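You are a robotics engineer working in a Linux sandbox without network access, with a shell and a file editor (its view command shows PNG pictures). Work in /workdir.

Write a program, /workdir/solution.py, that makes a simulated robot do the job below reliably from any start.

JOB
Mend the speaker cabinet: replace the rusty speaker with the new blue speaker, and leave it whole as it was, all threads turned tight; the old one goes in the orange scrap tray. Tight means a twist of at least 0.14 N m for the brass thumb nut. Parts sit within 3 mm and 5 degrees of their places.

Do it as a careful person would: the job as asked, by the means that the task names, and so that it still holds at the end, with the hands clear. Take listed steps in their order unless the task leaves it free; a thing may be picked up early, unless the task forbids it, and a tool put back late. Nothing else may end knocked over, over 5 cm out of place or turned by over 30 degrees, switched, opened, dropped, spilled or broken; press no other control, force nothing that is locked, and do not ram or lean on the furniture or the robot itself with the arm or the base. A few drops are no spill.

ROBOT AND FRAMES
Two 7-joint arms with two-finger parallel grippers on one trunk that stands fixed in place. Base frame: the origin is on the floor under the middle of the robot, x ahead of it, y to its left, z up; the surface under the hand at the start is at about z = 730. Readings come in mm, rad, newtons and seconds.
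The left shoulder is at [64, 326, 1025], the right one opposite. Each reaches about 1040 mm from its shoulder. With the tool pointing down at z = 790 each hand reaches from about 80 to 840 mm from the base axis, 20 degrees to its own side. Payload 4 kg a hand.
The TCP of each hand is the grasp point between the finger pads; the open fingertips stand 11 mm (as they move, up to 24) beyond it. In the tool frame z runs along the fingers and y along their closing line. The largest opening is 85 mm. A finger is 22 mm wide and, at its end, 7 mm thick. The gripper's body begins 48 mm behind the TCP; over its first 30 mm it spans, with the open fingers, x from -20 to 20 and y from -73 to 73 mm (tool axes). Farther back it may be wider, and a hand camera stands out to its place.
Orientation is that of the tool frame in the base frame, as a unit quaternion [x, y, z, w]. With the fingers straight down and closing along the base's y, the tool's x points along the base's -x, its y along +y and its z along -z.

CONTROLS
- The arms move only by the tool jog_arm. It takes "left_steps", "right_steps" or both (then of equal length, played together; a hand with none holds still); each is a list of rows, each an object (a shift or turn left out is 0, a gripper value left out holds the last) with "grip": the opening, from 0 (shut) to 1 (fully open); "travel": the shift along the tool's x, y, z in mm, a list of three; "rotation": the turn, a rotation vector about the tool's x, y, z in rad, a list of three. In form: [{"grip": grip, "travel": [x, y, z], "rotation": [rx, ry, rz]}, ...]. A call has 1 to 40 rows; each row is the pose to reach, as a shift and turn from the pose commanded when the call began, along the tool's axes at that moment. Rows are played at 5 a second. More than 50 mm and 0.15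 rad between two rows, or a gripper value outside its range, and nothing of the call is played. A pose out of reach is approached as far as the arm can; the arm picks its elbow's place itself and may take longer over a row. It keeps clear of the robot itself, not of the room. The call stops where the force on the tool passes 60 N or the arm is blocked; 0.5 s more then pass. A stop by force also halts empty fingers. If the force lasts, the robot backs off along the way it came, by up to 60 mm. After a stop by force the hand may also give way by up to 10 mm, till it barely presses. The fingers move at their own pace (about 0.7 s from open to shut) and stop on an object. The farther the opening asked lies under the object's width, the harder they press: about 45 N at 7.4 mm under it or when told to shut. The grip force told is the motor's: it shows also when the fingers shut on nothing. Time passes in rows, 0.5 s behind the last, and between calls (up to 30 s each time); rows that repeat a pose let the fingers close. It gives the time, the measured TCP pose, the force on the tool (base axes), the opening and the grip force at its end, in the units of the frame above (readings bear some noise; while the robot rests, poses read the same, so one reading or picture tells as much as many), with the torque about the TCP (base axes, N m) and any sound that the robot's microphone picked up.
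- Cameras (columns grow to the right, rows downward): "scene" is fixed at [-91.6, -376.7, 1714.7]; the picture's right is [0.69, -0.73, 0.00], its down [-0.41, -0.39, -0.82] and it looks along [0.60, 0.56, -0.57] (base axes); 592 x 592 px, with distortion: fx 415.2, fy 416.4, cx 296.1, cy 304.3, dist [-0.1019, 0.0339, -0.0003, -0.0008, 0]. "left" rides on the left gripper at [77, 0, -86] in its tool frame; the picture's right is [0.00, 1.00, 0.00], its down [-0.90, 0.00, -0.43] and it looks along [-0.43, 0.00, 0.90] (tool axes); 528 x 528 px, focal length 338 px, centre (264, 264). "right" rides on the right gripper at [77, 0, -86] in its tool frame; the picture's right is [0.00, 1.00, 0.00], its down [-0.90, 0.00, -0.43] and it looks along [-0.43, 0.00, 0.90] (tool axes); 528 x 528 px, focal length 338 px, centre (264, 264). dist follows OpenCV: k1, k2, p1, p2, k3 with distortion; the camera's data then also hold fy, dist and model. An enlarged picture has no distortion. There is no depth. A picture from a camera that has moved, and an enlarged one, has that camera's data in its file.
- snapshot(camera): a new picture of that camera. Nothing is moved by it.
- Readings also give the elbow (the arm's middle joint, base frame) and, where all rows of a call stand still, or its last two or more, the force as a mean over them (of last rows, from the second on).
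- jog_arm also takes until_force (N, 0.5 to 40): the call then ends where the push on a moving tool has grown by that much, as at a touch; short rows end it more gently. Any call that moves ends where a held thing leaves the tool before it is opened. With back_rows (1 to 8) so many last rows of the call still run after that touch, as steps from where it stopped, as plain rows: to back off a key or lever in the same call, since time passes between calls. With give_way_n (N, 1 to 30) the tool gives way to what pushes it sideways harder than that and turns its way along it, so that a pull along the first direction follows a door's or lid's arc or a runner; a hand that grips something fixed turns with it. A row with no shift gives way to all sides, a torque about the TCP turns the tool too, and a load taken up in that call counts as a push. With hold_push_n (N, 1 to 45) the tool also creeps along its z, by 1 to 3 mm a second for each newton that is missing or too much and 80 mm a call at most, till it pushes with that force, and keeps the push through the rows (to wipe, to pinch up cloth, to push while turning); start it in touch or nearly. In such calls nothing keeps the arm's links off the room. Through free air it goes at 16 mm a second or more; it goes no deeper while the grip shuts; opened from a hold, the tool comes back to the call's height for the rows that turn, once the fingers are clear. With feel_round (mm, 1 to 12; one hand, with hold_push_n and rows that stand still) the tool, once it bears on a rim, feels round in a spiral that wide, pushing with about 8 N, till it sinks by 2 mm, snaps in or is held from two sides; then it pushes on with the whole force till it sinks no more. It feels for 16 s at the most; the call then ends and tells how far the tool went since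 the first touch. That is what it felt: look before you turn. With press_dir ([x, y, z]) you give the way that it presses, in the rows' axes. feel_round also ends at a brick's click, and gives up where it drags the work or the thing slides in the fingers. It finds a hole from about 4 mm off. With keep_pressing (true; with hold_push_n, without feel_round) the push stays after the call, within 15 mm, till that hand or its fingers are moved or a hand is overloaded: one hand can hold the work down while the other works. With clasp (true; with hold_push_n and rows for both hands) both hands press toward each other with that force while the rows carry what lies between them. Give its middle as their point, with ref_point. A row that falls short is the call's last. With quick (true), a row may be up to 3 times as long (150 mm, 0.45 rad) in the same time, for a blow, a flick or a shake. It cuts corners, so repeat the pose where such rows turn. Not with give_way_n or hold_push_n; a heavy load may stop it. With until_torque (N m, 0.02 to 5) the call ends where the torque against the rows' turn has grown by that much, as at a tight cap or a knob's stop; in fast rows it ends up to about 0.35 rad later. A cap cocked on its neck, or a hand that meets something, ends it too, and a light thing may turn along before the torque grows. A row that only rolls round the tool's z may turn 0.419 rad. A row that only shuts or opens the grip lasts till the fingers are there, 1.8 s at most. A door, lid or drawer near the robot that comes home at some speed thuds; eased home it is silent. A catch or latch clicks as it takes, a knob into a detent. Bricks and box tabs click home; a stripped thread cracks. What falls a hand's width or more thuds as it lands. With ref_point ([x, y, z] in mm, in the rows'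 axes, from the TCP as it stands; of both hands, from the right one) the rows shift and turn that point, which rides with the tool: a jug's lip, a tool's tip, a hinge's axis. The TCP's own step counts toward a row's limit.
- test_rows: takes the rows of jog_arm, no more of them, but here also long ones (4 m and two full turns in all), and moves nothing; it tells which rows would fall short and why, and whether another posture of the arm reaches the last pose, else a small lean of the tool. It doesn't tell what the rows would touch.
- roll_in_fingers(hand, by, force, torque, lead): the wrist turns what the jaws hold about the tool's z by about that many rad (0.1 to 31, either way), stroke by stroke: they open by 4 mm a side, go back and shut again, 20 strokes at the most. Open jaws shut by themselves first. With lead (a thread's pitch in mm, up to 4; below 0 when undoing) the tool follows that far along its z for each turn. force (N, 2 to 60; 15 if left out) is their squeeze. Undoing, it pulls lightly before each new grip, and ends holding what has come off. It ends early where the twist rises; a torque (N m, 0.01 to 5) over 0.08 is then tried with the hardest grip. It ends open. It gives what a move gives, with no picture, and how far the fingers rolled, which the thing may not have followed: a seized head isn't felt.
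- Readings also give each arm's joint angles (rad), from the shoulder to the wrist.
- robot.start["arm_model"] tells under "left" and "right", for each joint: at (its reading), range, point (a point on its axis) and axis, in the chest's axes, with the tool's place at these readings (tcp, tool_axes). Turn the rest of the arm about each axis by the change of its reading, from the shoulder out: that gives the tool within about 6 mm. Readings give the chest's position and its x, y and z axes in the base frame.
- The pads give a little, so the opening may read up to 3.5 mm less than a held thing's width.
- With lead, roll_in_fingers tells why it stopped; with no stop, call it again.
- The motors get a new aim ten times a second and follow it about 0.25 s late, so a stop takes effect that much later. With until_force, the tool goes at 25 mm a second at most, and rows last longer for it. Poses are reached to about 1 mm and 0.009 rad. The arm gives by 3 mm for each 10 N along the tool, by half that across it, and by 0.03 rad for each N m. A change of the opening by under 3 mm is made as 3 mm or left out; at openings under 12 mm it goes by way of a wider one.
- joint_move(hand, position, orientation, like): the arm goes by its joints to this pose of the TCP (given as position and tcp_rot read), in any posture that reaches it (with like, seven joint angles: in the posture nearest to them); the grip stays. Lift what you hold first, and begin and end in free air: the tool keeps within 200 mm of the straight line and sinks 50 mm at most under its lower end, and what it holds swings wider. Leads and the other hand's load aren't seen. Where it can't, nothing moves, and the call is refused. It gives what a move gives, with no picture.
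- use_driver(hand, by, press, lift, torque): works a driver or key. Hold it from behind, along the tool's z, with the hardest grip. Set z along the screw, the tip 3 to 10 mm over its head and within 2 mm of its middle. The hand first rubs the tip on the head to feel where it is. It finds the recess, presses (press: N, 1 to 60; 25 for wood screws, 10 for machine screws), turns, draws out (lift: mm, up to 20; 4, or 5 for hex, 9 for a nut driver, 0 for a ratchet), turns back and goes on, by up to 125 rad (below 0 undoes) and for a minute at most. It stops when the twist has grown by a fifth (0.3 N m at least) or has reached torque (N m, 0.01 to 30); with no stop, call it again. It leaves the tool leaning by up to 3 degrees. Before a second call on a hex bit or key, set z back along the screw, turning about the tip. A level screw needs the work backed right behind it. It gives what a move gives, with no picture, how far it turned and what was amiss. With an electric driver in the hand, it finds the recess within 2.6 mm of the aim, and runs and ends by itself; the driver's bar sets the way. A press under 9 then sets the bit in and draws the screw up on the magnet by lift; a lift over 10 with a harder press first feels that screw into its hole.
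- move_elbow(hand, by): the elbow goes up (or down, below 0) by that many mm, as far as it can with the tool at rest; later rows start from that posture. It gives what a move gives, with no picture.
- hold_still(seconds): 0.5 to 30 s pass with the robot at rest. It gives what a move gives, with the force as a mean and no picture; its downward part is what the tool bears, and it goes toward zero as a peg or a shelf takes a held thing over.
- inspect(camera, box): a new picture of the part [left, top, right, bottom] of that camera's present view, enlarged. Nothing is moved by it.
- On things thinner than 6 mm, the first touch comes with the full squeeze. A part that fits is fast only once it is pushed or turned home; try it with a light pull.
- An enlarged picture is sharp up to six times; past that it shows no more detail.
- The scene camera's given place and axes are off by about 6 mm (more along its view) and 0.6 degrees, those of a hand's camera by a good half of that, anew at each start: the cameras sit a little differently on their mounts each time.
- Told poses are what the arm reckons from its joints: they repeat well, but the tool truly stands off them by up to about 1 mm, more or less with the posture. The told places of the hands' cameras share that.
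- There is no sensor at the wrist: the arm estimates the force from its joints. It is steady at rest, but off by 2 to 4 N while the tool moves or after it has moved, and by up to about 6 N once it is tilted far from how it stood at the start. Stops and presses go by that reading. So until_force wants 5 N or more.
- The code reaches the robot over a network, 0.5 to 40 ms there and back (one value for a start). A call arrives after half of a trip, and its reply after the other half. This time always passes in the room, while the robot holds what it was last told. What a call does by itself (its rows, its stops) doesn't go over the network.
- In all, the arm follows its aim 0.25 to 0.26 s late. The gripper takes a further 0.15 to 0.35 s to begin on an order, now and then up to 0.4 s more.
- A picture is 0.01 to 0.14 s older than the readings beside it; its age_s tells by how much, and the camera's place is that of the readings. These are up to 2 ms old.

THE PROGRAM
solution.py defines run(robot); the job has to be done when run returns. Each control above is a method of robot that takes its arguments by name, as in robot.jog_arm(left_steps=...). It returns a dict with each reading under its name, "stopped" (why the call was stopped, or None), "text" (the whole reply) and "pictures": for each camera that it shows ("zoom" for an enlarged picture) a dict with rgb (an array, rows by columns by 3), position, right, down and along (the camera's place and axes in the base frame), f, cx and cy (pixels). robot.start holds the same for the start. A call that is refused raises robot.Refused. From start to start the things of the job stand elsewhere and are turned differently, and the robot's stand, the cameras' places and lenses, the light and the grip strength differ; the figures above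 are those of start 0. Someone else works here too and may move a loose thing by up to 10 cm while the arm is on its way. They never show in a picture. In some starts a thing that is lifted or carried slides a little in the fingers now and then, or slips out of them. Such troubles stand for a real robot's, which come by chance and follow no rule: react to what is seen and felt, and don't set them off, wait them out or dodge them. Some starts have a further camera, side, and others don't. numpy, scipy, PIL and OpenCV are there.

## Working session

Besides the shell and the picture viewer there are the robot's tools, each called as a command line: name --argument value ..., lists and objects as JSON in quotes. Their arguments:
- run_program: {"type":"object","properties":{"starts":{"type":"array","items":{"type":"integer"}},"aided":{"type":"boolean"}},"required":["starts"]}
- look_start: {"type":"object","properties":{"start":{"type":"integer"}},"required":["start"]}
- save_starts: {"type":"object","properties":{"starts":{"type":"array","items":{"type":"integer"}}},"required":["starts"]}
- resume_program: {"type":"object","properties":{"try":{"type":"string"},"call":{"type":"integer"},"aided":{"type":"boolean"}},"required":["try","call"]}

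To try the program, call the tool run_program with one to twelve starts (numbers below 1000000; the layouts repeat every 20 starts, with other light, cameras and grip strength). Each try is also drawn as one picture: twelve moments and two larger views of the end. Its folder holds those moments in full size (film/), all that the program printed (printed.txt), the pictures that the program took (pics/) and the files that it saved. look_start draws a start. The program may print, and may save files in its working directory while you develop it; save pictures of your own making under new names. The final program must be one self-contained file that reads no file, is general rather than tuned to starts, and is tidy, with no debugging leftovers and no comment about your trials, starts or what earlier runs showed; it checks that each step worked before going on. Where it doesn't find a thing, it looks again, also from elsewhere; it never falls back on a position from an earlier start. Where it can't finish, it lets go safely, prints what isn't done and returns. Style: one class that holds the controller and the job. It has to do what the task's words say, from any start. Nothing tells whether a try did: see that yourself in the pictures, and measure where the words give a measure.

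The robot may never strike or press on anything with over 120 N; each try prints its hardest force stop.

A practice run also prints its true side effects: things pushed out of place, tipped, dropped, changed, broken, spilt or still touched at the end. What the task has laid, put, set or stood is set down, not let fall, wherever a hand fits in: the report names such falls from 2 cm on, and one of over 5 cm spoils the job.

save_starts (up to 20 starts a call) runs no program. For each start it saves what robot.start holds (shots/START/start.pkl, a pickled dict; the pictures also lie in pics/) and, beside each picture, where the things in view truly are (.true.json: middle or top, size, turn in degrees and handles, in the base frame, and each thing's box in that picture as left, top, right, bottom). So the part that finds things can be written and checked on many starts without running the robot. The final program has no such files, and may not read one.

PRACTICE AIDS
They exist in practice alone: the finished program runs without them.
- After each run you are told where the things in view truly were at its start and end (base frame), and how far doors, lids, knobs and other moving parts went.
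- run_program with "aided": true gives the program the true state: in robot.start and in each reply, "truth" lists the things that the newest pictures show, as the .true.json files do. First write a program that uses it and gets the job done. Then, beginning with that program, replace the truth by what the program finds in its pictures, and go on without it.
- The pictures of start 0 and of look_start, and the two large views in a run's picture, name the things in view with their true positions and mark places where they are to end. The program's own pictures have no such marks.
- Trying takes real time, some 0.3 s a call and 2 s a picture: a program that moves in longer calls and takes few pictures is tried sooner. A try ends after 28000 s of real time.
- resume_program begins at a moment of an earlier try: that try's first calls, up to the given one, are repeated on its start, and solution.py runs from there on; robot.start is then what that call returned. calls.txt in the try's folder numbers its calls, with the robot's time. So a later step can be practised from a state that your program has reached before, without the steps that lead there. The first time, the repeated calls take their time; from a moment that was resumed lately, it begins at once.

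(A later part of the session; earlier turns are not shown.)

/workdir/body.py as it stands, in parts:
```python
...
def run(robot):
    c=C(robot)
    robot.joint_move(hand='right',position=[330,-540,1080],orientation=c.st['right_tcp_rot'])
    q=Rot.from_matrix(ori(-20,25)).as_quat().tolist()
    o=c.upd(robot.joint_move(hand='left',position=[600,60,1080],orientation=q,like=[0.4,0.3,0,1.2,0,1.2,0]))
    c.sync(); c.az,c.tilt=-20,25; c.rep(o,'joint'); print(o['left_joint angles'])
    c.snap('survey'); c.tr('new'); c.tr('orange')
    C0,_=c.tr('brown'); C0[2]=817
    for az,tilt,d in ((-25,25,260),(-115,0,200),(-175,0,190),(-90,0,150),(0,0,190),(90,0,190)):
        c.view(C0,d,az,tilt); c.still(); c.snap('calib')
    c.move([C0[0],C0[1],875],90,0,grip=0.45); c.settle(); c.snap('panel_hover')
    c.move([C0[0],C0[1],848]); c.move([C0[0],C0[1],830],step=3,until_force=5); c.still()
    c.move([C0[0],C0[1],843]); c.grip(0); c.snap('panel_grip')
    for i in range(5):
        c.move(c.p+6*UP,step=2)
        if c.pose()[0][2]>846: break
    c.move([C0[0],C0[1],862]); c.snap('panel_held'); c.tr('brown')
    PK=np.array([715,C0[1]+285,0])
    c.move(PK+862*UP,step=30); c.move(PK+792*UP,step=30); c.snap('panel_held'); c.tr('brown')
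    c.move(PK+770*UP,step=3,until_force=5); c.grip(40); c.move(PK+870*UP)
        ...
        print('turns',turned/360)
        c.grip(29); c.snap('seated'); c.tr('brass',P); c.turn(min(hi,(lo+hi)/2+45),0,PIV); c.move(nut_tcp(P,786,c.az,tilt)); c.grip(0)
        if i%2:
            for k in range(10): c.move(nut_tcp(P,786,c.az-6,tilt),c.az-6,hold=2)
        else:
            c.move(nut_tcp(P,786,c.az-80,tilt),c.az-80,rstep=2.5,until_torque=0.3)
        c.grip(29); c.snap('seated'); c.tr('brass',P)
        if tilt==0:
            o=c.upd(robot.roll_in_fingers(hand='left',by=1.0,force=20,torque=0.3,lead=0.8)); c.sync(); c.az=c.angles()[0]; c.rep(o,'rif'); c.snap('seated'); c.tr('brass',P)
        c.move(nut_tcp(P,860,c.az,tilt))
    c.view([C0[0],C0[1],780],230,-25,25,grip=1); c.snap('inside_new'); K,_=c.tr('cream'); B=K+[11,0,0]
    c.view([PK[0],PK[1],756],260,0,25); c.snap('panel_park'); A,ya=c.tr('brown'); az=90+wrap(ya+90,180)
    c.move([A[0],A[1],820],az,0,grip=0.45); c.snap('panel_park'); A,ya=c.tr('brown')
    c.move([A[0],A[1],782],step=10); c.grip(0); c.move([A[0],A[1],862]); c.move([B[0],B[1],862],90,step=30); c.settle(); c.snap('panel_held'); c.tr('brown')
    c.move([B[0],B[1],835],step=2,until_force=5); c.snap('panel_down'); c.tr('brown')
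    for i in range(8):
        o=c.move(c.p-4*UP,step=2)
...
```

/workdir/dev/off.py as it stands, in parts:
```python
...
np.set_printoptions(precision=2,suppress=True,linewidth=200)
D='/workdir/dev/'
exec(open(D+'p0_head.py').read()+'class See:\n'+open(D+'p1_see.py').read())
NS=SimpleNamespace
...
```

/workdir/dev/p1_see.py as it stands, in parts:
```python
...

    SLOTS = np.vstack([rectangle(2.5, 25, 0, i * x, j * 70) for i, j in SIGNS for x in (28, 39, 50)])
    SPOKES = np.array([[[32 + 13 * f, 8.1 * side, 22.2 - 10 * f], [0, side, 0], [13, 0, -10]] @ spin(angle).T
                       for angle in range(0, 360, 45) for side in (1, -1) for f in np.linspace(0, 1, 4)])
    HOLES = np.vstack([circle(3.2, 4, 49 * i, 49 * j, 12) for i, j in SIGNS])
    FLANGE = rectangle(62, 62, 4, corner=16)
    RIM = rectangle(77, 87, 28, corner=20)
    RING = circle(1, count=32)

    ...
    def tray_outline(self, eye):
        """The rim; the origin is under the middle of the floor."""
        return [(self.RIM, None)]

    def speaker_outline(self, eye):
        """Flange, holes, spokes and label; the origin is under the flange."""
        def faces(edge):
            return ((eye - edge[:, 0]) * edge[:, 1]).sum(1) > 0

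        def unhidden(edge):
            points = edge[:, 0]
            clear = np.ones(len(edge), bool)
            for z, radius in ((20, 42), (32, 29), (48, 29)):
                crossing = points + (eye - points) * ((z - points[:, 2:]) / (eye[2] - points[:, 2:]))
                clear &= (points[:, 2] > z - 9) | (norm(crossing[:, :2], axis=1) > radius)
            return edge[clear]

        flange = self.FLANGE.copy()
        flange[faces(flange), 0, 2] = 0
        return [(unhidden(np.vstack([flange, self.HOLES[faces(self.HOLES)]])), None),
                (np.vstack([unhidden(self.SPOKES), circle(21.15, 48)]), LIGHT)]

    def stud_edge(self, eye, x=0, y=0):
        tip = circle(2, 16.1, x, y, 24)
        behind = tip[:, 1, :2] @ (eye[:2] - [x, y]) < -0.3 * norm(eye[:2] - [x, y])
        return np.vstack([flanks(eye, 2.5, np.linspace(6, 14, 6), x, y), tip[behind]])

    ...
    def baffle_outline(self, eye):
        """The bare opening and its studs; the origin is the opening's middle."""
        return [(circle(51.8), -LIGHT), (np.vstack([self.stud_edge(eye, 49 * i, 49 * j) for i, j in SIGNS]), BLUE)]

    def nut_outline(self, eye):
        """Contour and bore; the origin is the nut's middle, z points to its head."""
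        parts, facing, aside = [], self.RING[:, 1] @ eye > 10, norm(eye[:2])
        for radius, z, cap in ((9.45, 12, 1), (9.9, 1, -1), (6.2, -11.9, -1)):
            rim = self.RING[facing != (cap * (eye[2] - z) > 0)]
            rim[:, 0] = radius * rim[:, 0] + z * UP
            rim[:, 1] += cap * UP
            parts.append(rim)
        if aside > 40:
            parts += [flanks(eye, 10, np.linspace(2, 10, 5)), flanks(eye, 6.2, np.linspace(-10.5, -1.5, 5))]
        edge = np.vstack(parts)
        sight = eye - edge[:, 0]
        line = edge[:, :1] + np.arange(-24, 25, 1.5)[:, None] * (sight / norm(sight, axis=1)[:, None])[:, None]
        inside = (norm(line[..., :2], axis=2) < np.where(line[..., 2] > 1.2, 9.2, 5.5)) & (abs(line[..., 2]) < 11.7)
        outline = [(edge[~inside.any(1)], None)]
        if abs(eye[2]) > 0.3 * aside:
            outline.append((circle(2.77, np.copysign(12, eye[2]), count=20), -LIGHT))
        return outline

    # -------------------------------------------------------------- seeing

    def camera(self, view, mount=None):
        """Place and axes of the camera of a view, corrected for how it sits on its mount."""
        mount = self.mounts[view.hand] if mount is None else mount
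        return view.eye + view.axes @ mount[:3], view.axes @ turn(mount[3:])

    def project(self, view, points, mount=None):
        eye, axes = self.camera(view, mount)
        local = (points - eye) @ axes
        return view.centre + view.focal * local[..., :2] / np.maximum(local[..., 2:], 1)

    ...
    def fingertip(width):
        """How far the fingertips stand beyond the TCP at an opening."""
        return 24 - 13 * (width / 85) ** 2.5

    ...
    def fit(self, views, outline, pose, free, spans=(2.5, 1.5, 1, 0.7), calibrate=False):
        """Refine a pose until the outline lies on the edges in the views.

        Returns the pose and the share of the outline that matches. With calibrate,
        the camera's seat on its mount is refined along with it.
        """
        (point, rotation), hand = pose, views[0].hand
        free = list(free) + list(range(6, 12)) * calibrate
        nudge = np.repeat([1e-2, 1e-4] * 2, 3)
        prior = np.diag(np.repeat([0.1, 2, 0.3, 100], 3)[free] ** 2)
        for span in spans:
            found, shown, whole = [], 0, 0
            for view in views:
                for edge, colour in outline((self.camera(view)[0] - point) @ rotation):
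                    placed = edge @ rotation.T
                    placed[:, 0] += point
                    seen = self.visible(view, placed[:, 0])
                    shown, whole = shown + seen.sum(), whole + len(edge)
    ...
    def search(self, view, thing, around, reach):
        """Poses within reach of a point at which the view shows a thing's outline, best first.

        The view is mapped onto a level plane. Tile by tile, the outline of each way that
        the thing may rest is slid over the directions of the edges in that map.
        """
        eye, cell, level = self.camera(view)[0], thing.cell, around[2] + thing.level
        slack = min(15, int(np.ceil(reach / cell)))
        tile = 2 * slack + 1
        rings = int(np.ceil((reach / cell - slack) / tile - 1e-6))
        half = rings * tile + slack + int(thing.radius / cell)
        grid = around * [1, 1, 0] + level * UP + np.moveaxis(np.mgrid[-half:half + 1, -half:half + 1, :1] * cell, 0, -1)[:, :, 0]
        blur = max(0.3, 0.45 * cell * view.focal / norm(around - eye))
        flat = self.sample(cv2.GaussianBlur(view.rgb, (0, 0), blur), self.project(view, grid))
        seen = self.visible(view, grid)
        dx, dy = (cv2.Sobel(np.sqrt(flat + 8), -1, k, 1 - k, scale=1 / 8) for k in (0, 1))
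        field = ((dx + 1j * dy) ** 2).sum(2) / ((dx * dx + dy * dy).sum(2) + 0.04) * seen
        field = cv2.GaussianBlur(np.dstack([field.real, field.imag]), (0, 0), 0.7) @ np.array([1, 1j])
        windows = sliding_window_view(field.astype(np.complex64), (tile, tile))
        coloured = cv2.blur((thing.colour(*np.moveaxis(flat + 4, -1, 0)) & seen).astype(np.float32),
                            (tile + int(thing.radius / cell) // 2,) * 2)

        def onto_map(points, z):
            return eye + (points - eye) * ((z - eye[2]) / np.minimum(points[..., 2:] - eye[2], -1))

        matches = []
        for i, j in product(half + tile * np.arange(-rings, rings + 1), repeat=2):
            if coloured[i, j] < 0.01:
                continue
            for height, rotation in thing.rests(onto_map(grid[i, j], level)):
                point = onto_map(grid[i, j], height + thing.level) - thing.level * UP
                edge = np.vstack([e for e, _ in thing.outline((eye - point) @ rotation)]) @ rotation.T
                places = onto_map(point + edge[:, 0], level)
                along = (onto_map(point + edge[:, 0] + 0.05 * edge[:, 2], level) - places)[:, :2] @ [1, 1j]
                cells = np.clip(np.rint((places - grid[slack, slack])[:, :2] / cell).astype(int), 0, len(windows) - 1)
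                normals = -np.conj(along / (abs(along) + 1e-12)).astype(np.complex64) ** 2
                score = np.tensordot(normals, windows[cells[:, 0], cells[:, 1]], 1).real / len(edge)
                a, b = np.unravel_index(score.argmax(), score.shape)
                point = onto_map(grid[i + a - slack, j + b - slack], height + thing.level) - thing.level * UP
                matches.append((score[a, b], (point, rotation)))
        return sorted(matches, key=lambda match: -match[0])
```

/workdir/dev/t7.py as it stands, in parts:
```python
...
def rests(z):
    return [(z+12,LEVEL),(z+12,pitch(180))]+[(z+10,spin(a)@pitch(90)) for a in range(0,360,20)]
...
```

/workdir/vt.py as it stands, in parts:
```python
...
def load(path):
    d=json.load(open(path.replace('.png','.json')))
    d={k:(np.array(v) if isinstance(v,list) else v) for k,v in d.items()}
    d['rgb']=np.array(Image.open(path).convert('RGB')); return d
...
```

```bash
cd /workdir/dev && cp p0_head.py old_p0.py && cp p1_see.py old_p1.py && cat > p0_head.py <<'EOF'
"""Mend the speaker cabinet: swap the rusty speaker for the blue one.

Lengths are in mm and angles in degrees, in the robot's base frame. A pose is a
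pair (point, rotation matrix). Things are found by matching their outlines in
the pictures of the hand cameras. Every step of the job begins with a look and
is repeated until that look shows it done. A setback is a RuntimeError.
"""
from functools import partial
from itertools import product
from types import SimpleNamespace

import cv2
import numpy as np
from numpy.lib.stride_tricks import sliding_window_view
from numpy.linalg import norm
from scipy.spatial.transform import Rotation

UP = np.array([0.0, 0.0, 1.0])
LEVEL = np.eye(3)

# The robot. Each hand is given with the side of the trunk that it is on.
HANDS = {"left": 1, "right": -1}
OPEN = 85
PAD = 16.5                  # from the TCP to where the pads take a nut's head
WRIST = 309.5               # from the TCP back to the wrist
REACH = (330, 720)          # of the wrist from the shoulder
ROLL = 145                  # of the wrist, to either side
CAMERA = np.array([77, 0, -86])
SIGHT = np.array([-0.43, 0, 0.903])

# The cabinet. Its origin is the middle of its floor, where the speaker sits.
TABLE, BOARD, FLANGE, STUD, SEAT, RIM = -28, -16, 4, 16, 16, 59
STUDS = 49.0 * np.array([(-1, 1, 0), (1, -1, 0), (1, 1, 0), (-1, -1, 0)])
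LEAD = 0.8                  # of the thread, for each turn
THREAD = 4.7                # how far a nut runs from its start to its seat
TIGHT = 0.3                 # N m

# Colour weights that fall across an edge, along its outward normal.
LIGHT = np.ones(3) / 3
BLUE = np.array([-1.0, 0.0, 1.0])
ORANGE = np.array([1.0, -0.5, -0.5])

# Which of x, y, z and the turns about them a fit may change.
FLAT, UPRIGHT, FREE = (0, 1, 5), (0, 1, 2, 5), (0, 1, 2, 3, 4, 5)


def turn(vector):
    """The rotation matrix of a rotation vector in radians."""
    return Rotation.from_rotvec(vector).as_matrix()


def spin(angle):
    """A turn about the upright axis."""
    return turn(np.radians(angle) * UP)


def facing(azimuth, tilt, sway=0):
    """The tool's axes: fingers down, the camera toward azimuth and the fingertips tilted that way."""
    return Rotation.from_euler("ZYX", [azimuth, -tilt, sway + 180], degrees=True).as_matrix()


def wrap(angle, period=360):
    return (angle + period / 2) % period - period / 2


def yaw_of(rotation):
    return np.degrees(np.arctan2(rotation[1, 0] - rotation[0, 1], rotation[0, 0] + rotation[1, 1]))


def lean_of(rotation):
    return np.degrees(np.arccos(np.clip(rotation[2, 2], -1, 1)))


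def azimuth_of(vector):
    return np.degrees(np.arctan2(vector[1], vector[0]))


def compose(frame, pose):
    """A pose given in a frame, as seen from outside of it."""
    return frame[0] + frame[1] @ pose[0], frame[1] @ pose[1]


def invert(pose):
    return -pose[0] @ pose[1], pose[1].T


def raised(pose, height):
    return pose[0] + height * UP, pose[1]


def lattice(*axes):
    return np.array(list(product(*axes)), float)


def circle(radius, z=0, x=0, y=0, count=40):
    """Points of a level circle, with their outward normals and tangents."""
    angles = np.arange(count) * 2 * np.pi / count
    out = np.c_[np.cos(angles), np.sin(angles), np.zeros(count)]
    return np.stack([out * radius + [x, y, z], out, np.cross(out, UP)], 1)


def rectangle(half_x, half_y, z=0, x=0, y=0, corner=1.5, step=5):
    """The same for the straight sides of a level rectangle."""
    edge = []
    for out, half, length in ((LEVEL[0], half_x, half_y), (LEVEL[1], half_y, half_x)):
        along = np.cross(out, UP)
        places = np.linspace(corner - length, length - corner, max(2, int(2 * length / step)))
        edge += [(side * half * out + s * along + [x, y, z], side * out, along) for s in places for side in (1, -1)]
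    return np.array(edge)


def flanks(eye, radius, heights, x=0, y=0):
    """The same for the two sides of an upright cylinder seen from eye."""
    offset = eye[:2] - [x, y]
    spread = np.degrees(np.arccos(radius / max(norm(offset), radius)))
    outs = [spin(azimuth_of(offset) + side * spread)[:, 0] for side in (1, -1)]
    return np.array([(radius * out + [x, y, z], out, UP) for out in outs for z in heights])


def block(half_x, half_y, top, x=0, y=0, corner=0):
    """A solid that reaches up to a level top."""
    return x, y, half_x, half_y, corner, top


def disc(radius, top, x=0, y=0):
    return block(radius, radius, top, x, y, radius)


def walls(half_x, half_y, top, thickness):
    half = thickness / 2
    return ([block(half, half_y, top, x=side * (half_x - half)) for side in (1, -1)]
            + [block(half_x, half, top, y=side * (half_y - half)) for side in (1, -1)])


class SpeakerSwap:
    """The controller and the job."""

    def __init__(self, robot):
        start = robot.start
        self.robot, self.state, self.sounds = robot, dict(start), ""
        self.hand = self.aim = self.load = None
        self.table, self.passes = 730, 0
        self.mounts = {hand: np.zeros(6) for hand in HANDS}
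        self.first_views = {hand: self.view_from(start["pictures"][hand], hand) for hand in HANDS}
        self.shoulders = {hand: np.array(start["arm_model"][hand]["point"][0]) * [1, 1, 0] + start["chest position"]
                          for hand in HANDS}

        self.cabinet = self.thing(
            "the cabinet", self.baffle_outline, radius=90,
            solids=[block(165, 425, BOARD, -35), block(112, 125, 0), block(11, 60, 45, -121),
                    *walls(111, 125, RIM, 11.5), *(disc(2.5, STUD, x, y) for x, y, _ in STUDS),
                    *(block(17, 19, 0, x, y) for x, y in product((108, -108), (120, -120)))])
        self.tray = self.thing(
            "the scrap tray", self.tray_outline, radius=125, level=27, cell=2.5, match=0.4,
            solids=[block(77, 87, 4), *walls(77, 87, 28, 4)],
            colour=lambda r, g, b: (g < 0.68 * r) & (b < 0.6 * g),
            stances=[(0, spin(yaw)) for yaw in range(-90, 90, 4)])
        speaker = partial(
            self.thing, outline=self.speaker_outline, radius=95, level=14, weight=3.5,
            solids=[block(62, 62, FLANGE, corner=14), disc(48, 11), disc(42, 18), disc(35, 24), disc(27.5, 48)],
            stances=[(0, spin(yaw)) for yaw in range(0, 90, 5)])
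        self.rusty = speaker("the rusty speaker", colour=lambda r, g, b: g < 0.8 * r)
        self.blue = speaker("the new speaker", colour=lambda r, g, b: b > 1.4 * r)
        self.panel = self.thing(
            "the back panel", self.panel_outline, radius=125, bottom=-14, weight=2,
            solids=[block(65, 125, 0), block(9, 43, 16)],
            colour=lambda r, g, b: (g < 0.9 * r) & (g < 120),
            stances=[(rise, spin(yaw)) for rise in (14, RIM - TABLE) for yaw in range(-90, 90, 3)])
        self.nuts = [self.thing(
            f"nut {number}", self.nut_outline, radius=20, cell=1, bottom=-12, match=0.45, solids=[disc(12, 12)],
            colour=lambda r, g, b: 0.1 * (r > b) + 0.9 * ((b < 0.4 * g) & (g > 0.58 * r)),
            stances=[(12, LEVEL), (12, facing(0, 0))] + [(10, facing(yaw, 90)) for yaw in range(0, 360, 20)],
            stud=stud, tight=False) for number, stud in enumerate(STUDS, 1)]
        self.things = [self.cabinet, self.tray, self.rusty, self.blue, self.panel, *self.nuts]

    @staticmethod
    def thing(name, outline, solids=(), level=0, cell=2, bottom=0, weight=0, match=0.55, **traits):
        """The record of a thing.

        Its outline lies within radius, about level above its origin. It is searched for in
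        steps of cell, in each of its stances (rise, rotation), and counts as seen where the
        share match of its outline shows. While it is held, grasp is its pose in the tool.
        """
        return SimpleNamespace(name=name, outline=outline, solids=np.array(solids, float), level=level, cell=cell,
                               bottom=bottom, weight=weight, match=match, pose=None, grasp=None, taken_at=None,
                               doubted=False, **traits)

EOF
python3 - <<'EOF'
s=open('/workdir/dev/old_p1.py').read()
s=s.replace('''    SLOTS = np.vstack([rectangle(2.5, 25, 0, i * x, j * 70) for i, j in SIGNS for x in (28, 39, 50)])''','''    SLOTS = np.vstack([rectangle(2.5, 25, 0, x, y) for x in (-50, -39, -28, 28, 39, 50) for y in (-70, 70)])''')
s=s.replace('''    HOLES = np.vstack([circle(3.2, 4, 49 * i, 49 * j, 12) for i, j in SIGNS])
    FLANGE = rectangle(62, 62, 4, corner=16)
    RIM = rectangle(77, 87, 28, corner=20)
''','''    HOLES = np.vstack([circle(3.2, FLANGE, x, y, 12) for x, y, _ in STUDS])
    SQUARE = rectangle(62, 62, FLANGE, corner=16)
    BRIM = rectangle(77.5, 87.5, 27, corner=16)
''')
s=s.replace("return [(self.RIM, None)]","return [(self.BRIM, ORANGE)]").replace("flange = self.FLANGE.copy()","flange = self.SQUARE.copy()")
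s=s.replace("self.stud_edge(eye, 49 * i, 49 * j) for i, j in SIGNS","self.stud_edge(eye, x, y) for x, y, _ in STUDS")
s=s.replace("circle(2, 16.1, x, y, 24)","circle(2, STUD, x, y, 24)")
s=s.replace('''        return outline

    # ----''','''        return outline

    def fixings_outline(self, eye):
        """All four nuts in their seats; the origin is the cabinet's."""
        return [(edge + [seat, 0 * UP, 0 * UP], colour)
                for seat in STUDS + SEAT * UP for edge, colour in self.nut_outline(eye - seat)]

    # ----''')
s=s.replace('''    def camera(self, view, mount=None):''','''    def view_from(self, picture, hand):
        tcp, tool = self.pose(hand)
        axes = Rotation.from_matrix(np.c_[picture["right"], picture["down"], picture["along"]]).as_matrix()
        return SimpleNamespace(hand=hand, rgb=cv2.GaussianBlur(np.float32(picture["rgb"]), (0, 0), 0.7),
                               focal=picture["f"], centre=np.array([picture["cx"], picture["cy"]]) - 0.5,
                               eye=np.array(picture["position"]), axes=axes, tcp=tcp, tool=tool, width=self.width(hand))

    def picture(self, point, radius):
        """An enlarged view of what lies within radius of a point, taken at rest."""
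        self.call("hold_still", seconds=0.5)
        first = self.first_views[self.hand]
        point = compose(compose((first.tcp, first.tool), invert(self.pose())), (point, LEVEL))[0]
        size = len(first.rgb)
        half = int(np.clip(first.focal * radius / norm(point - first.eye), size / 12, size / 2))
        column, row = (int(value) for value in np.clip(self.project(first, point), half, size - half))
        reply = self.call("inspect", camera=self.hand, box=[column - half, row - half, column + half, row + half])
        return self.view_from(reply["pictures"]["zoom"], self.hand)

    def camera(self, view, mount=None):''')
s=s.replace("np.repeat([0.1, 2, 0.3, 100], 3)","np.repeat([0.1, 10, 0.3, 100], 3)")
s=s.replace('''        coloured = cv2.blur((thing.colour(*np.moveaxis(flat + 4, -1, 0)) & seen).astype(np.float32),
                            (tile + int(thing.radius / cell) // 2,) * 2)
''','''        colour = cv2.blur(np.float32(thing.colour(*np.moveaxis(flat + 4, -1, 0)) * seen),
                          (int(0.7 * thing.radius / cell),) * 2)
''')
s=s.replace('''            if coloured[i, j] < 0.01:
                continue
            for height, rotation in thing.rests(onto_map(grid[i, j], level)):
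                point = onto_map(grid[i, j], height + thing.level) - thing.level * UP
''','''            bonus = 0.2 * colour[i - slack:i + slack + 1, j - slack:j + slack + 1]
            if bonus.max() < 0.01:
                continue
            support = self.support(thing, grid[i, j])
            for rise, rotation in thing.stances:
                height = support + rise + thing.level
                point = onto_map(grid[i, j], height) - thing.level * UP
''')
s=s.replace("1).real / len(edge)\n","1).real / len(edge) + bonus\n")
s=s.replace("j + b - slack], height + thing.level)","j + b - slack], height)")
s=s.replace("the thing may rest is slid","the thing may stand is slid")
s=s.replace("24 - 13 * (width / 85) ** 2.5","24 - 13 * (width / OPEN) ** 2.5")
s=s.rstrip('\n')+'''

    # ------------------------------------------------------------- finding

    def views(self, point, radius, sights):
        """Views of a place, one for each (distance, least tilt), from free sides that lie far apart."""
        target, eyes = point.copy(), []
        target[2] = max(point[2], self.ground(point, self.obstacles()))
        self.grip(OPEN)
        for distance, least in sights:
            present, options = self.coordinates(self.aim)[3], []
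            for azimuth, tilt in product(self.bearing(point) + np.arange(-140, 141, 20), range(least, 50, 10)):
                tool = facing(azimuth, tilt)
                eye = target - distance * tool @ SIGHT
                apart = min((norm(eye - other) for other in eyes), default=0)
                options.append((1.5 * tilt + 0.1 * abs(azimuth - present) - apart, eye, (eye - tool @ CAMERA, tool)))
            for _, eye, pose in sorted(options, key=lambda option: option[0]):
                line = np.linspace(target, eye, 50)[2:]
                if self.fits(raised(pose, -12), OPEN, 10) and (line[:, 2] > self.ground(line, self.obstacles(), 6)).all():
                    eyes.append(eye)
                    self.travel(pose)
                    yield self.picture(point, radius)
                    break

    def sightings(self, thing, around, sights):
        """Close views of a place, each with the poses of a thing that match it best."""
        views = self.views(around + thing.level * UP, thing.radius + 15, sights)
        found = [(view, self.search(view, thing, around, 15 * thing.cell)[:2]) for view in views]
        return [(view, [pose for _, pose in matches]) for view, matches in found if matches]

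    def calibrate(self, thing, around):
        """Learn how the camera sits on its mount from all sides of a thing; tells whether it is there."""
        self.mounts[self.hand] = np.zeros(6)
        found = self.sightings(thing, around, ((250, 25), (200, 0), (190, 0), (160, 0), (190, 0), (220, 0), (180, 25)))
        if len(found) < 4:
            return False
        views = [view for view, _ in found]
        points = [self.fit([view], thing.outline, poses[0], UPRIGHT)[0][0] for view, poses in found]
        pose = thing.pose or (np.mean(points, 0), found[0][1][0][1])
        self.mounts[self.hand][:3] = np.median([(pose[0] - point) @ view.axes for view, point in zip(views, points)], 0)
        pose, share = self.fit(views, thing.outline, pose, () if thing.pose else UPRIGHT, (4, 3, 2, 1, 1), True)
        if share > thing.match:
            thing.pose = pose
        else:
            self.mounts[self.hand] = np.zeros(6)
        return share > thing.match

    def measure(self, thing, around):
        """Look closely at a place from two sides; tells whether a thing is there, and notes its pose."""
        found = self.sightings(thing, around, [(155 + thing.radius / 2, 0)] * 2)
        if len(found) < 2:
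            return False
        weight, moment = 0.02 * LEVEL, 0.02 * around
        for view, poses in found:
            ray = poses[0][0] - self.camera(view)[0]
            across = LEVEL - np.outer(ray, ray) / (ray @ ray)
            weight, moment = weight + across, moment + across @ poses[0][0]
        crossing = np.linalg.solve(weight, moment)
        views = [view for view, _ in found]
        fits = [self.fit(views, thing.outline, (point, rotation), FREE, (3, 2, 1.2, 0.8))
                for _, poses in found for own, rotation in poses for point in (own, crossing)]
        pose, share = max(fits, key=lambda fit: fit[1])
        seen = share > thing.match and all(norm(pose[0] - other.pose[0]) > 12 for other in self.nuts
                                           if other.pose and other is not thing)
        if seen:
            thing.pose = pose
        return seen

    def refine(self, thing, free=FLAT, spans=(3, 2, 1.2, 0.8)):
        """Correct a thing's pose from where the hand is; tells whether it shows there."""
        view = self.picture(thing.pose[0] + thing.level * UP, thing.radius + 8)
        pose, share = self.fit([view], thing.outline, thing.pose, free, spans)
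        if share > thing.match:
            thing.pose = pose
        return share > thing.match

    def locate(self, thing, hint=None, confirm=None):
        """Find a thing: where it was last, then ever farther round that place or the hint."""
        confirm = confirm or self.measure
        if thing.pose:
            hint = thing.pose[0]
            if confirm(thing, hint):
                return
        middle = self.cabinet.pose[0] if self.cabinet.pose else hint
        areas = sorted(middle + lattice((0, -200, 200), range(-400, 401, 200), [0]), key=lambda area: norm(area - hint))
        for area in [hint, *areas]:
            tried = [nut.pose[0] for nut in self.nuts if nut.pose and nut is not thing]
            for view in self.views(area, 400, ((210 + thing.radius, 25), (210 + thing.radius, 5))):
                chances = 2
                for score, (point, _) in self.search(view, thing, area, 135):
                    if score > 0.48 and chances and all(norm((point - other)[:2]) > 16 for other in tried):
                        if confirm(thing, point):
                            return
                        tried.append(point)
                        chances -= 1
        raise LookupError(f"{thing.name} is nowhere to be seen")

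    def register(self, outline):
        """Measure where the cabinet stands by an outline inside it; tells whether that shows."""
        views = list(self.views(self.cabinet.pose[0], self.cabinet.radius, [(200, 0)] * 2))
        pose, share = self.fit(views, outline, self.cabinet.pose, FLAT, (3, 2, 1.2, 0.8))
        if share > 0.45:
            self.cabinet.pose = pose
        return share > 0.45

'''
s=s.replace("(point, rotation), hand = pose, views[0].hand","(point, rotation), hand = pose, self.hand")
open('/workdir/dev/p1_see.py','w').write(s)
EOF
cat > p2_move.py <<'EOF'
    # ---------------------------------------------------------------- room

    def obstacles(self, without=None):
        return [thing for thing in self.things if thing.pose and thing is not without and thing is not self.load]

    def ground(self, points, things, margin=0):
        """The height of the table, or of the things that come within a margin of each point."""
        heights = np.full(points.shape[:-1], float(self.table))
        for thing in things:
            point, rotation = thing.pose
            local = (points[..., None, :2] - point[:2]) @ spin(yaw_of(rotation))[:2, :2]
            places, halves, corners, tops = np.split(thing.solids, (2, 4, 5), 1)
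            gaps = norm(np.maximum(abs(local - places) - halves + corners, 0), axis=-1) - corners[:, 0]
            heights = np.maximum(heights, np.where(gaps <= margin, point[2] + tops[:, 0], 0).max(-1))
        return heights

    def support(self, thing, point):
        """The height on which a thing would come to rest near a point."""
        below = [other for other in self.things[:self.things.index(thing)] if other.pose]
        return np.sort(self.ground(point + lattice((-12, 0, 12), (-12, 0, 12), [0]), below))[3]

    def hull(self, width):
        """Points all over the fingers, the gripper and its camera, in the tool frame."""
        tip, parts = self.fingertip(width), [lattice(np.linspace(55, 105, 5), (-25, -12, 0, 12, 25), (-72, -105))]
        for back, half, thick in ((0, 11, 8), (9, 11, 8), (18, 11, 10), (30, 12, 18), (42, 14, 27), (54, 20, 35)):
            across = width / 2 + np.linspace(0, thick, 4)
            parts.append(lattice(np.linspace(-half, half, 5), np.r_[across, -across], [tip - back]))
        for z, half_x, half_y in ((-48, 20, 73), (-78, 38, 73), (-130, 46, 46), (-190, 46, 46), (-250, 46, 46)):
            parts.append(lattice(np.linspace(-half_x, half_x, 5), np.linspace(-half_y, half_y, 11), [z]))
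        return np.vstack(parts)

    def bearing(self, point):
        return azimuth_of(point - self.shoulders[self.hand])

    def stretch(self, pose):
        return norm(pose[0] - WRIST * pose[1][:, 2] - self.shoulders[self.hand])

    def reaches(self, pose):
        azimuth, tilt = self.coordinates(pose)[3:5]
        roll = abs(azimuth - self.bearing(pose[0]))
        return REACH[0] < self.stretch(pose) < REACH[1] and roll < ROLL + 3 and (tilt < 50 or roll > 40)

    def fits(self, pose, width, margin, without=None):
        """Whether the arm reaches a pose, with the hand clear of all things and of the leaflet behind them."""
        if not self.reaches(pose):
            return False
        points = pose[0] + self.hull(width) @ pose[1].T
        if self.cabinet.pose:
            x, y, z = self.in_cabinet(points).T
            if ((abs(y) < 200) & (x > 160 + 0.3 * z)).any():
                return False
        return (points[:, 2] > self.ground(points, self.obstacles(without), margin) + 1.5).all()

    def in_cabinet(self, points):
        """Points in the cabinet's frame."""
        return (points - self.cabinet.pose[0]) @ self.cabinet.pose[1]

    def at_cabinet(self, *point):
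        """The pose at a point of the cabinet's frame."""
        return compose(self.cabinet.pose, (np.array(point, float), LEVEL))

    # -------------------------------------------------------------- moving

    def call(self, control, **arguments):
        reply = getattr(self.robot, control)(**arguments)
        self.state.update(reply)
        self.sounds += str(reply.get("heard", ""))
        return reply

    def pose(self, hand=None):
        hand = hand or self.hand
        return np.array(self.state[f"{hand}_position"]), Rotation.from_quat(self.state[f"{hand}_tcp_rot"]).as_matrix()

    def width(self, hand=None):
        return self.state[f"{hand or self.hand}_grip_width"]

    def burden(self):
        """The downward force on the tool."""
        return -self.state[f"{self.hand}_ft_force"][2]

    def coordinates(self, pose):
        """A pose as six numbers that run evenly along a move: the place of the pads and the angles of facing."""
        point, tool = pose
        azimuth, pitch, roll = Rotation.from_matrix(tool).as_euler("ZYX", degrees=True)
        bearing = self.bearing(point)
        return np.r_[point + PAD * tool[:, 2], bearing + wrap(azimuth - bearing), -pitch, wrap(roll - 180)]

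    @staticmethod
    def pose_at(coordinates):
        tool = facing(*coordinates[3:])
        return coordinates[:3] - PAD * tool[:, 2], tool

    def play(self, rows, goal, **options):
        """Play rows that lead to a goal; returns why they were stopped, if they were."""
        stopped = self.call("jog_arm", **{f"{self.hand}_steps": rows}, **options)["stopped"]
        self.aim = self.pose() if stopped else goal
        if self.load and self.width() < 8:
            thing, self.load = self.load, None
            point = compose(self.pose(), thing.grasp)[0]
            thing.pose = np.r_[point[:2], self.support(thing, point) + thing.stances[0][0]], LEVEL
            raise RuntimeError(f"{thing.name} slipped out of the fingers")
        return stopped

    def move(self, goal, stride=45, until_force=None):
        """Take the tool straight to a goal; tells whether it got there without the touch that until_force asks for."""
        options = {"until_force": until_force} if until_force else {}
        for _ in range(8):
            origin, start = invert(self.aim), self.coordinates(self.aim)
            way = self.coordinates(goal) - start
            rolling = norm(np.r_[way[:2], way[4:], start[4:]]) < 1e-4
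            count = 1 + int(max(norm(way[:3]) / stride, norm(way[3:]) / (23 if rolling else 7.5)))
            played, rows = min(count, 40 if rolling or norm(way[3:]) < 150 else 20), []
            for share in np.arange(1, played + 1) / count:
                pose = self.pose_at(start + share * way)
                shift, rotation = compose(origin, pose)
                vector = -np.radians(share * way[3]) * UP if rolling else Rotation.from_matrix(rotation).as_rotvec()
                rows.append({"travel": shift.tolist(), "rotation": vector.tolist()})
            stopped = self.play(rows, pose, **options)
            if not stopped and played == count:
                return True
            if stopped and "left the tool" not in stopped:
                if until_force:
                    return False
                break
        raise RuntimeError("the arm was stopped on its way")

    def trim(self):
        """In free air, let the next move make up for half of what the tool is off its aim."""
        self.aim = self.pose_at((self.coordinates(self.aim) + self.coordinates(self.pose())) / 2)

    def travel(self, goal):
        """Go to a goal, just high enough over everything on the way."""
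        hull = self.hull(self.width())
        if self.load:
            _, _, half_x, half_y, _, top = self.load.solids[0]
            body = lattice(np.linspace(-half_x, half_x, 7), np.linspace(-half_y, half_y, 7), (self.load.bottom, top))
            hull = np.vstack([hull, self.load.grasp[0] + body @ self.load.grasp[1].T])
        start, end = self.coordinates(self.aim), self.coordinates(goal)
        level = 0
        for coordinates in np.linspace(start, end, 3 + int(norm(end - start) / 15)):
            point, tool = self.pose_at(coordinates)
            points = point + hull @ tool.T
            level = max(level, coordinates[2] + 9 + (self.ground(points, self.obstacles(), 9) - points[:, 2]).max())
        if level > start[2] + 1:
            self.move(raised(self.aim, level - start[2]))
        self.trim()
        if level > end[2] + 1:
            self.move(raised(goal, level - end[2]))
            self.trim()
        self.move(goal)

    def grip(self, width):
        if abs(self.width() - width) > 2 or width < OPEN:
            self.play([{"grip": min(width / OPEN, 1)}], self.aim)

    def withdraw(self, point):
        """Swing the arm in its plain posture to a point on its own side, given for the left one."""
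        point = np.array(point) * [1, HANDS[self.hand], 1]
        orientation = Rotation.from_matrix(facing(self.bearing(point), 0)).as_quat()
        self.call("joint_move", hand=self.hand, position=point.tolist(), orientation=orientation.tolist(),
                  like=[0, 0.3, 0, 1.2, 0, 1.6, 0])
        self.aim = self.pose()

    def retreat(self):
        """Take the hand up and back from the work."""
        point = np.array([520, 220 * HANDS[self.hand], 1000])
        self.travel((point, facing(self.bearing(point), 0)))

    def use(self, hand):
        """Make a hand the working one, with the other out of its way."""
        if hand != self.hand:
            if self.hand:
                self.retreat()
            self.hand = next(other for other in HANDS if other != hand)
            self.withdraw((330, 540, 1080))
            self.hand = hand
            self.withdraw((520, 220, 1040))

    # ------------------------------------------------------------ handling

    def descend(self, goal):
        """Bring the open fingers down round a thing."""
        self.trim()
        if not any(self.move(goal, stride=7, until_force=8) for _ in range(2)):
            raise RuntimeError("the fingers met something on their way down")

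    def take(self, thing, hold, opening):
        """Pick a thing up with the tool at the pose hold."""
        self.grip(opening)
        self.travel(raised(hold, 35))
        hold = compose(invert(thing.pose), hold)
        thing.doubted = not self.refine(thing) and not thing.doubted
        if thing.doubted:
            raise RuntimeError(f"{thing.name} is no longer where it was")
        self.descend(compose(thing.pose, hold))
        self.lift(thing)

    def lift(self, thing):
        """Shut the fingers on a thing and draw it out of its place, if nothing else comes along."""
        bare, start = self.burden(), self.aim
        self.grip(0)
        if self.width() < 8:
            raise RuntimeError(f"the fingers missed {thing.name}")
        point, rotation = compose(invert(self.pose()), thing.pose)
        self.load, thing.grasp, thing.taken_at = thing, (point * [1, 0, 1], rotation), start
        self.move(raised(start, 18), stride=2.5)
        if self.burden() - bare > thing.weight + 7:
            self.move(start, stride=2.5)
            self.release(0)
            raise RuntimeError(f"{thing.name} sticks")

    def tool_for(self, place):
        """The pose of the tool that has the load at a place."""
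        return compose(place, invert(self.load.grasp))

    def check_load(self):
        """Measure how the load sits in the fingers."""
        thing = self.load
        thing.pose = compose(self.pose(), thing.grasp)
        if not self.refine(thing, FREE, (5, 3.5, 2.5, 1.5, 1, 0.7)):
            raise RuntimeError(f"{thing.name} has shifted in the fingers")
        thing.grasp = compose(invert(self.pose()), thing.pose)

    def lower(self, goal):
        """Go down until something is touched; returns by how much the tool stopped short of the goal."""
        for _ in range(2):
            self.move(raised(goal, -6), stride=2, until_force=5)
            short = self.pose()[0][2] - goal[0][2]
            if short < 2:
                break
        return short

    def press(self, force, **options):
        """Push straight down with a force for a moment."""
        self.play([{}] * 6, self.aim, hold_push_n=force, press_dir=(-UP @ self.aim[1]).tolist(), **options)
        self.aim = self.pose()

    def insert(self, place, depth):
        """Bring the load, which hovers over its place, down into it from depth above."""
        for _ in range(3):
            self.check_load()
            goal = self.tool_for(place)
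            self.trim()
            self.move(raised(goal, depth + 4), stride=12)
            if self.lower(goal) > 2.5:
                self.press(8, feel_round=3)
            if abs(self.pose()[0][2] - goal[0][2]) < 2.5:
                return
            self.move(raised(self.aim, depth + 10), stride=5)
        raise RuntimeError(f"{self.load.name} does not go into its place")

    def release(self, rise=35):
        thing, self.load = self.load, None
        thing.pose = compose(self.pose(), thing.grasp)
        self.grip(self.width() + 12)
        if rise:
            self.move(raised(self.aim, rise))

    def put_down(self, goal):
        """Set the load down with the tool at about a goal, and let go of it."""
        self.travel(raised(goal, 14))
        self.lower(goal)
        self.release()

    def recover(self):
        """Put back what the hand holds, and go clear of the work."""
        if self.load:
            self.put_down(self.load.taken_at)
        self.grip(self.width() + 12)
        self.move(raised(self.aim, 40))
        self.retreat()
        self.withdraw((520, 220, 1040))

EOF
cat > p3_job.py <<'EOF'
    # ---------------------------------------------------------------- nuts

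    @staticmethod
    def nut_hold(pose, azimuth, tilt, depth=7, aside=0):
        """The tool on a nut, with the fingertips depth past its head's middle or, across its ends, its own."""
        point, rotation = pose
        tool = facing(azimuth, tilt)
        middle = point + 6 * (1 - abs(rotation[:, 2] @ tool[:, 1])) * rotation[:, 2]
        return middle + (depth - 7 - PAD) * tool[:, 2] + aside * tool[:, 0], tool

    def nut_grasp(self, nut, pose, facings, margins=(5, 2)):
        """The first of some (azimuth, tilt) from which the fingers fit round a nut, as hold and opening."""
        for margin, (azimuth, tilt), depth, aside in product(margins, facings, (7, 3), (0, 5, -5)):
            hold = self.nut_hold(pose, azimuth, tilt, depth, aside)
            along = abs(pose[1][:, 2] @ hold[1][:, 1])
            opening = 20 * np.sqrt(1 - min(along, 1) ** 2) + 24 * along + 3 + 2 * margin
            if self.fits(hold, opening, margin, nut):
                return hold, opening
        return None

    def azimuths(self, point, first):
        """The ways that the tool can face at a point, those near the first one first."""
        return sorted(self.bearing(point) + np.arange(-140, 141, 10), key=lambda azimuth: abs(wrap(azimuth - first)))

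    def righting_grasp(self, nut, pose, margins=(5, 2)):
        """A grasp from which tilting the tool up by a quarter turn raises a nut's head."""
        heading = azimuth_of(pose[1][:, 2])
        azimuths = self.azimuths(pose[0], heading) if lean_of(pose[1]) > 150 else heading + np.array([0, 8, -8])
        return self.nut_grasp(nut, pose, list(product(azimuths, (-28, -22))), margins)

    def park_nut(self, tilt):
        """Set the held nut down on the free board with the tool at a tilt, so that it is easy to go on with."""
        nut = self.load
        spots = [self.at_cabinet(x, y, BOARD)[0] for x, y in product((10, 50, -15), (335, 285, 235, 185, 385))]
        spots = [spot for spot in spots if self.ground(spot, self.obstacles(), 33) < spot[2] + 1]
        present = self.coordinates(self.aim)[3]
        for choosy, spot in product((True, False), spots):
            for azimuth in self.azimuths(spot, present):
                rotation = facing(azimuth, tilt) @ nut.grasp[1]
                place = spot + (10 + 2 * abs(rotation[2, 2])) * UP, rotation
                goal = self.tool_for(place)
                if self.fits(raised(goal, 4), 34, 6) and (
                        not choosy or lean_of(rotation) < 45 or self.righting_grasp(nut, place, [8])):
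                    plumb = self.pose_at(np.r_[place[0] + 40 * UP, azimuth, 0, 0])
                    if tilt > 50:
                        self.travel(plumb)
                    self.put_down(goal)
                    if tilt > 50:
                        self.travel(plumb)
                    return
        raise RuntimeError(f"there is no room for {nut.name}")

    def retrieve(self, nut):
        """Bring a nut that has strayed or fallen over one step nearer to standing on the free board."""
        point, rotation = nut.pose
        lean, heading = lean_of(rotation), azimuth_of(rotation[:, 2])
        righting = lean > 45 and self.righting_grasp(nut, nut.pose)
        azimuths = (heading + np.add.outer((0, 20, -20, 45), (0, 180, 90, 270)).ravel() if 30 < lean < 150
                    else self.azimuths(point, self.bearing(point)))
        facings = [(azimuth, tilt) for tilt in (0, 15, -15, 28, -28, 40) for azimuth in azimuths]
        grasp = righting or self.nut_grasp(nut, nut.pose, facings)
        if grasp:
            self.take(nut, *grasp)
            self.park_nut(self.coordinates(grasp[0])[4] + (min(lean, 90) if righting else 0))
        else:
            self.drag(nut)

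    def drag(self, nut):
        """Draw a nut out of a nook with the shut fingertips on top of it."""
        point, others = nut.pose[0], self.obstacles(nut)
        ways = [spin(heading)[:, 0] for heading in range(0, 360, 15)]
        way = min(ways, key=lambda way: self.ground(point + np.outer(range(5, 41, 5), way), others, 14).sum())
        top = point + (10 + 2 * abs(nut.pose[1][2, 2])) * UP
        for tilt, azimuth, aside in product((15, -15, 28, -28), self.azimuths(point, azimuth_of(-way)), (2, 5)):
            tool = facing(azimuth, tilt)
            pose = top + aside * way - self.fingertip(0) * tool[:, 2] + 11 * np.sin(np.radians(tilt)) * tool[:, 0], tool
            if self.fits(pose, 0, 1.5, nut):
                self.grip(0)
                self.travel(raised(pose, 8))
                self.lower(pose)
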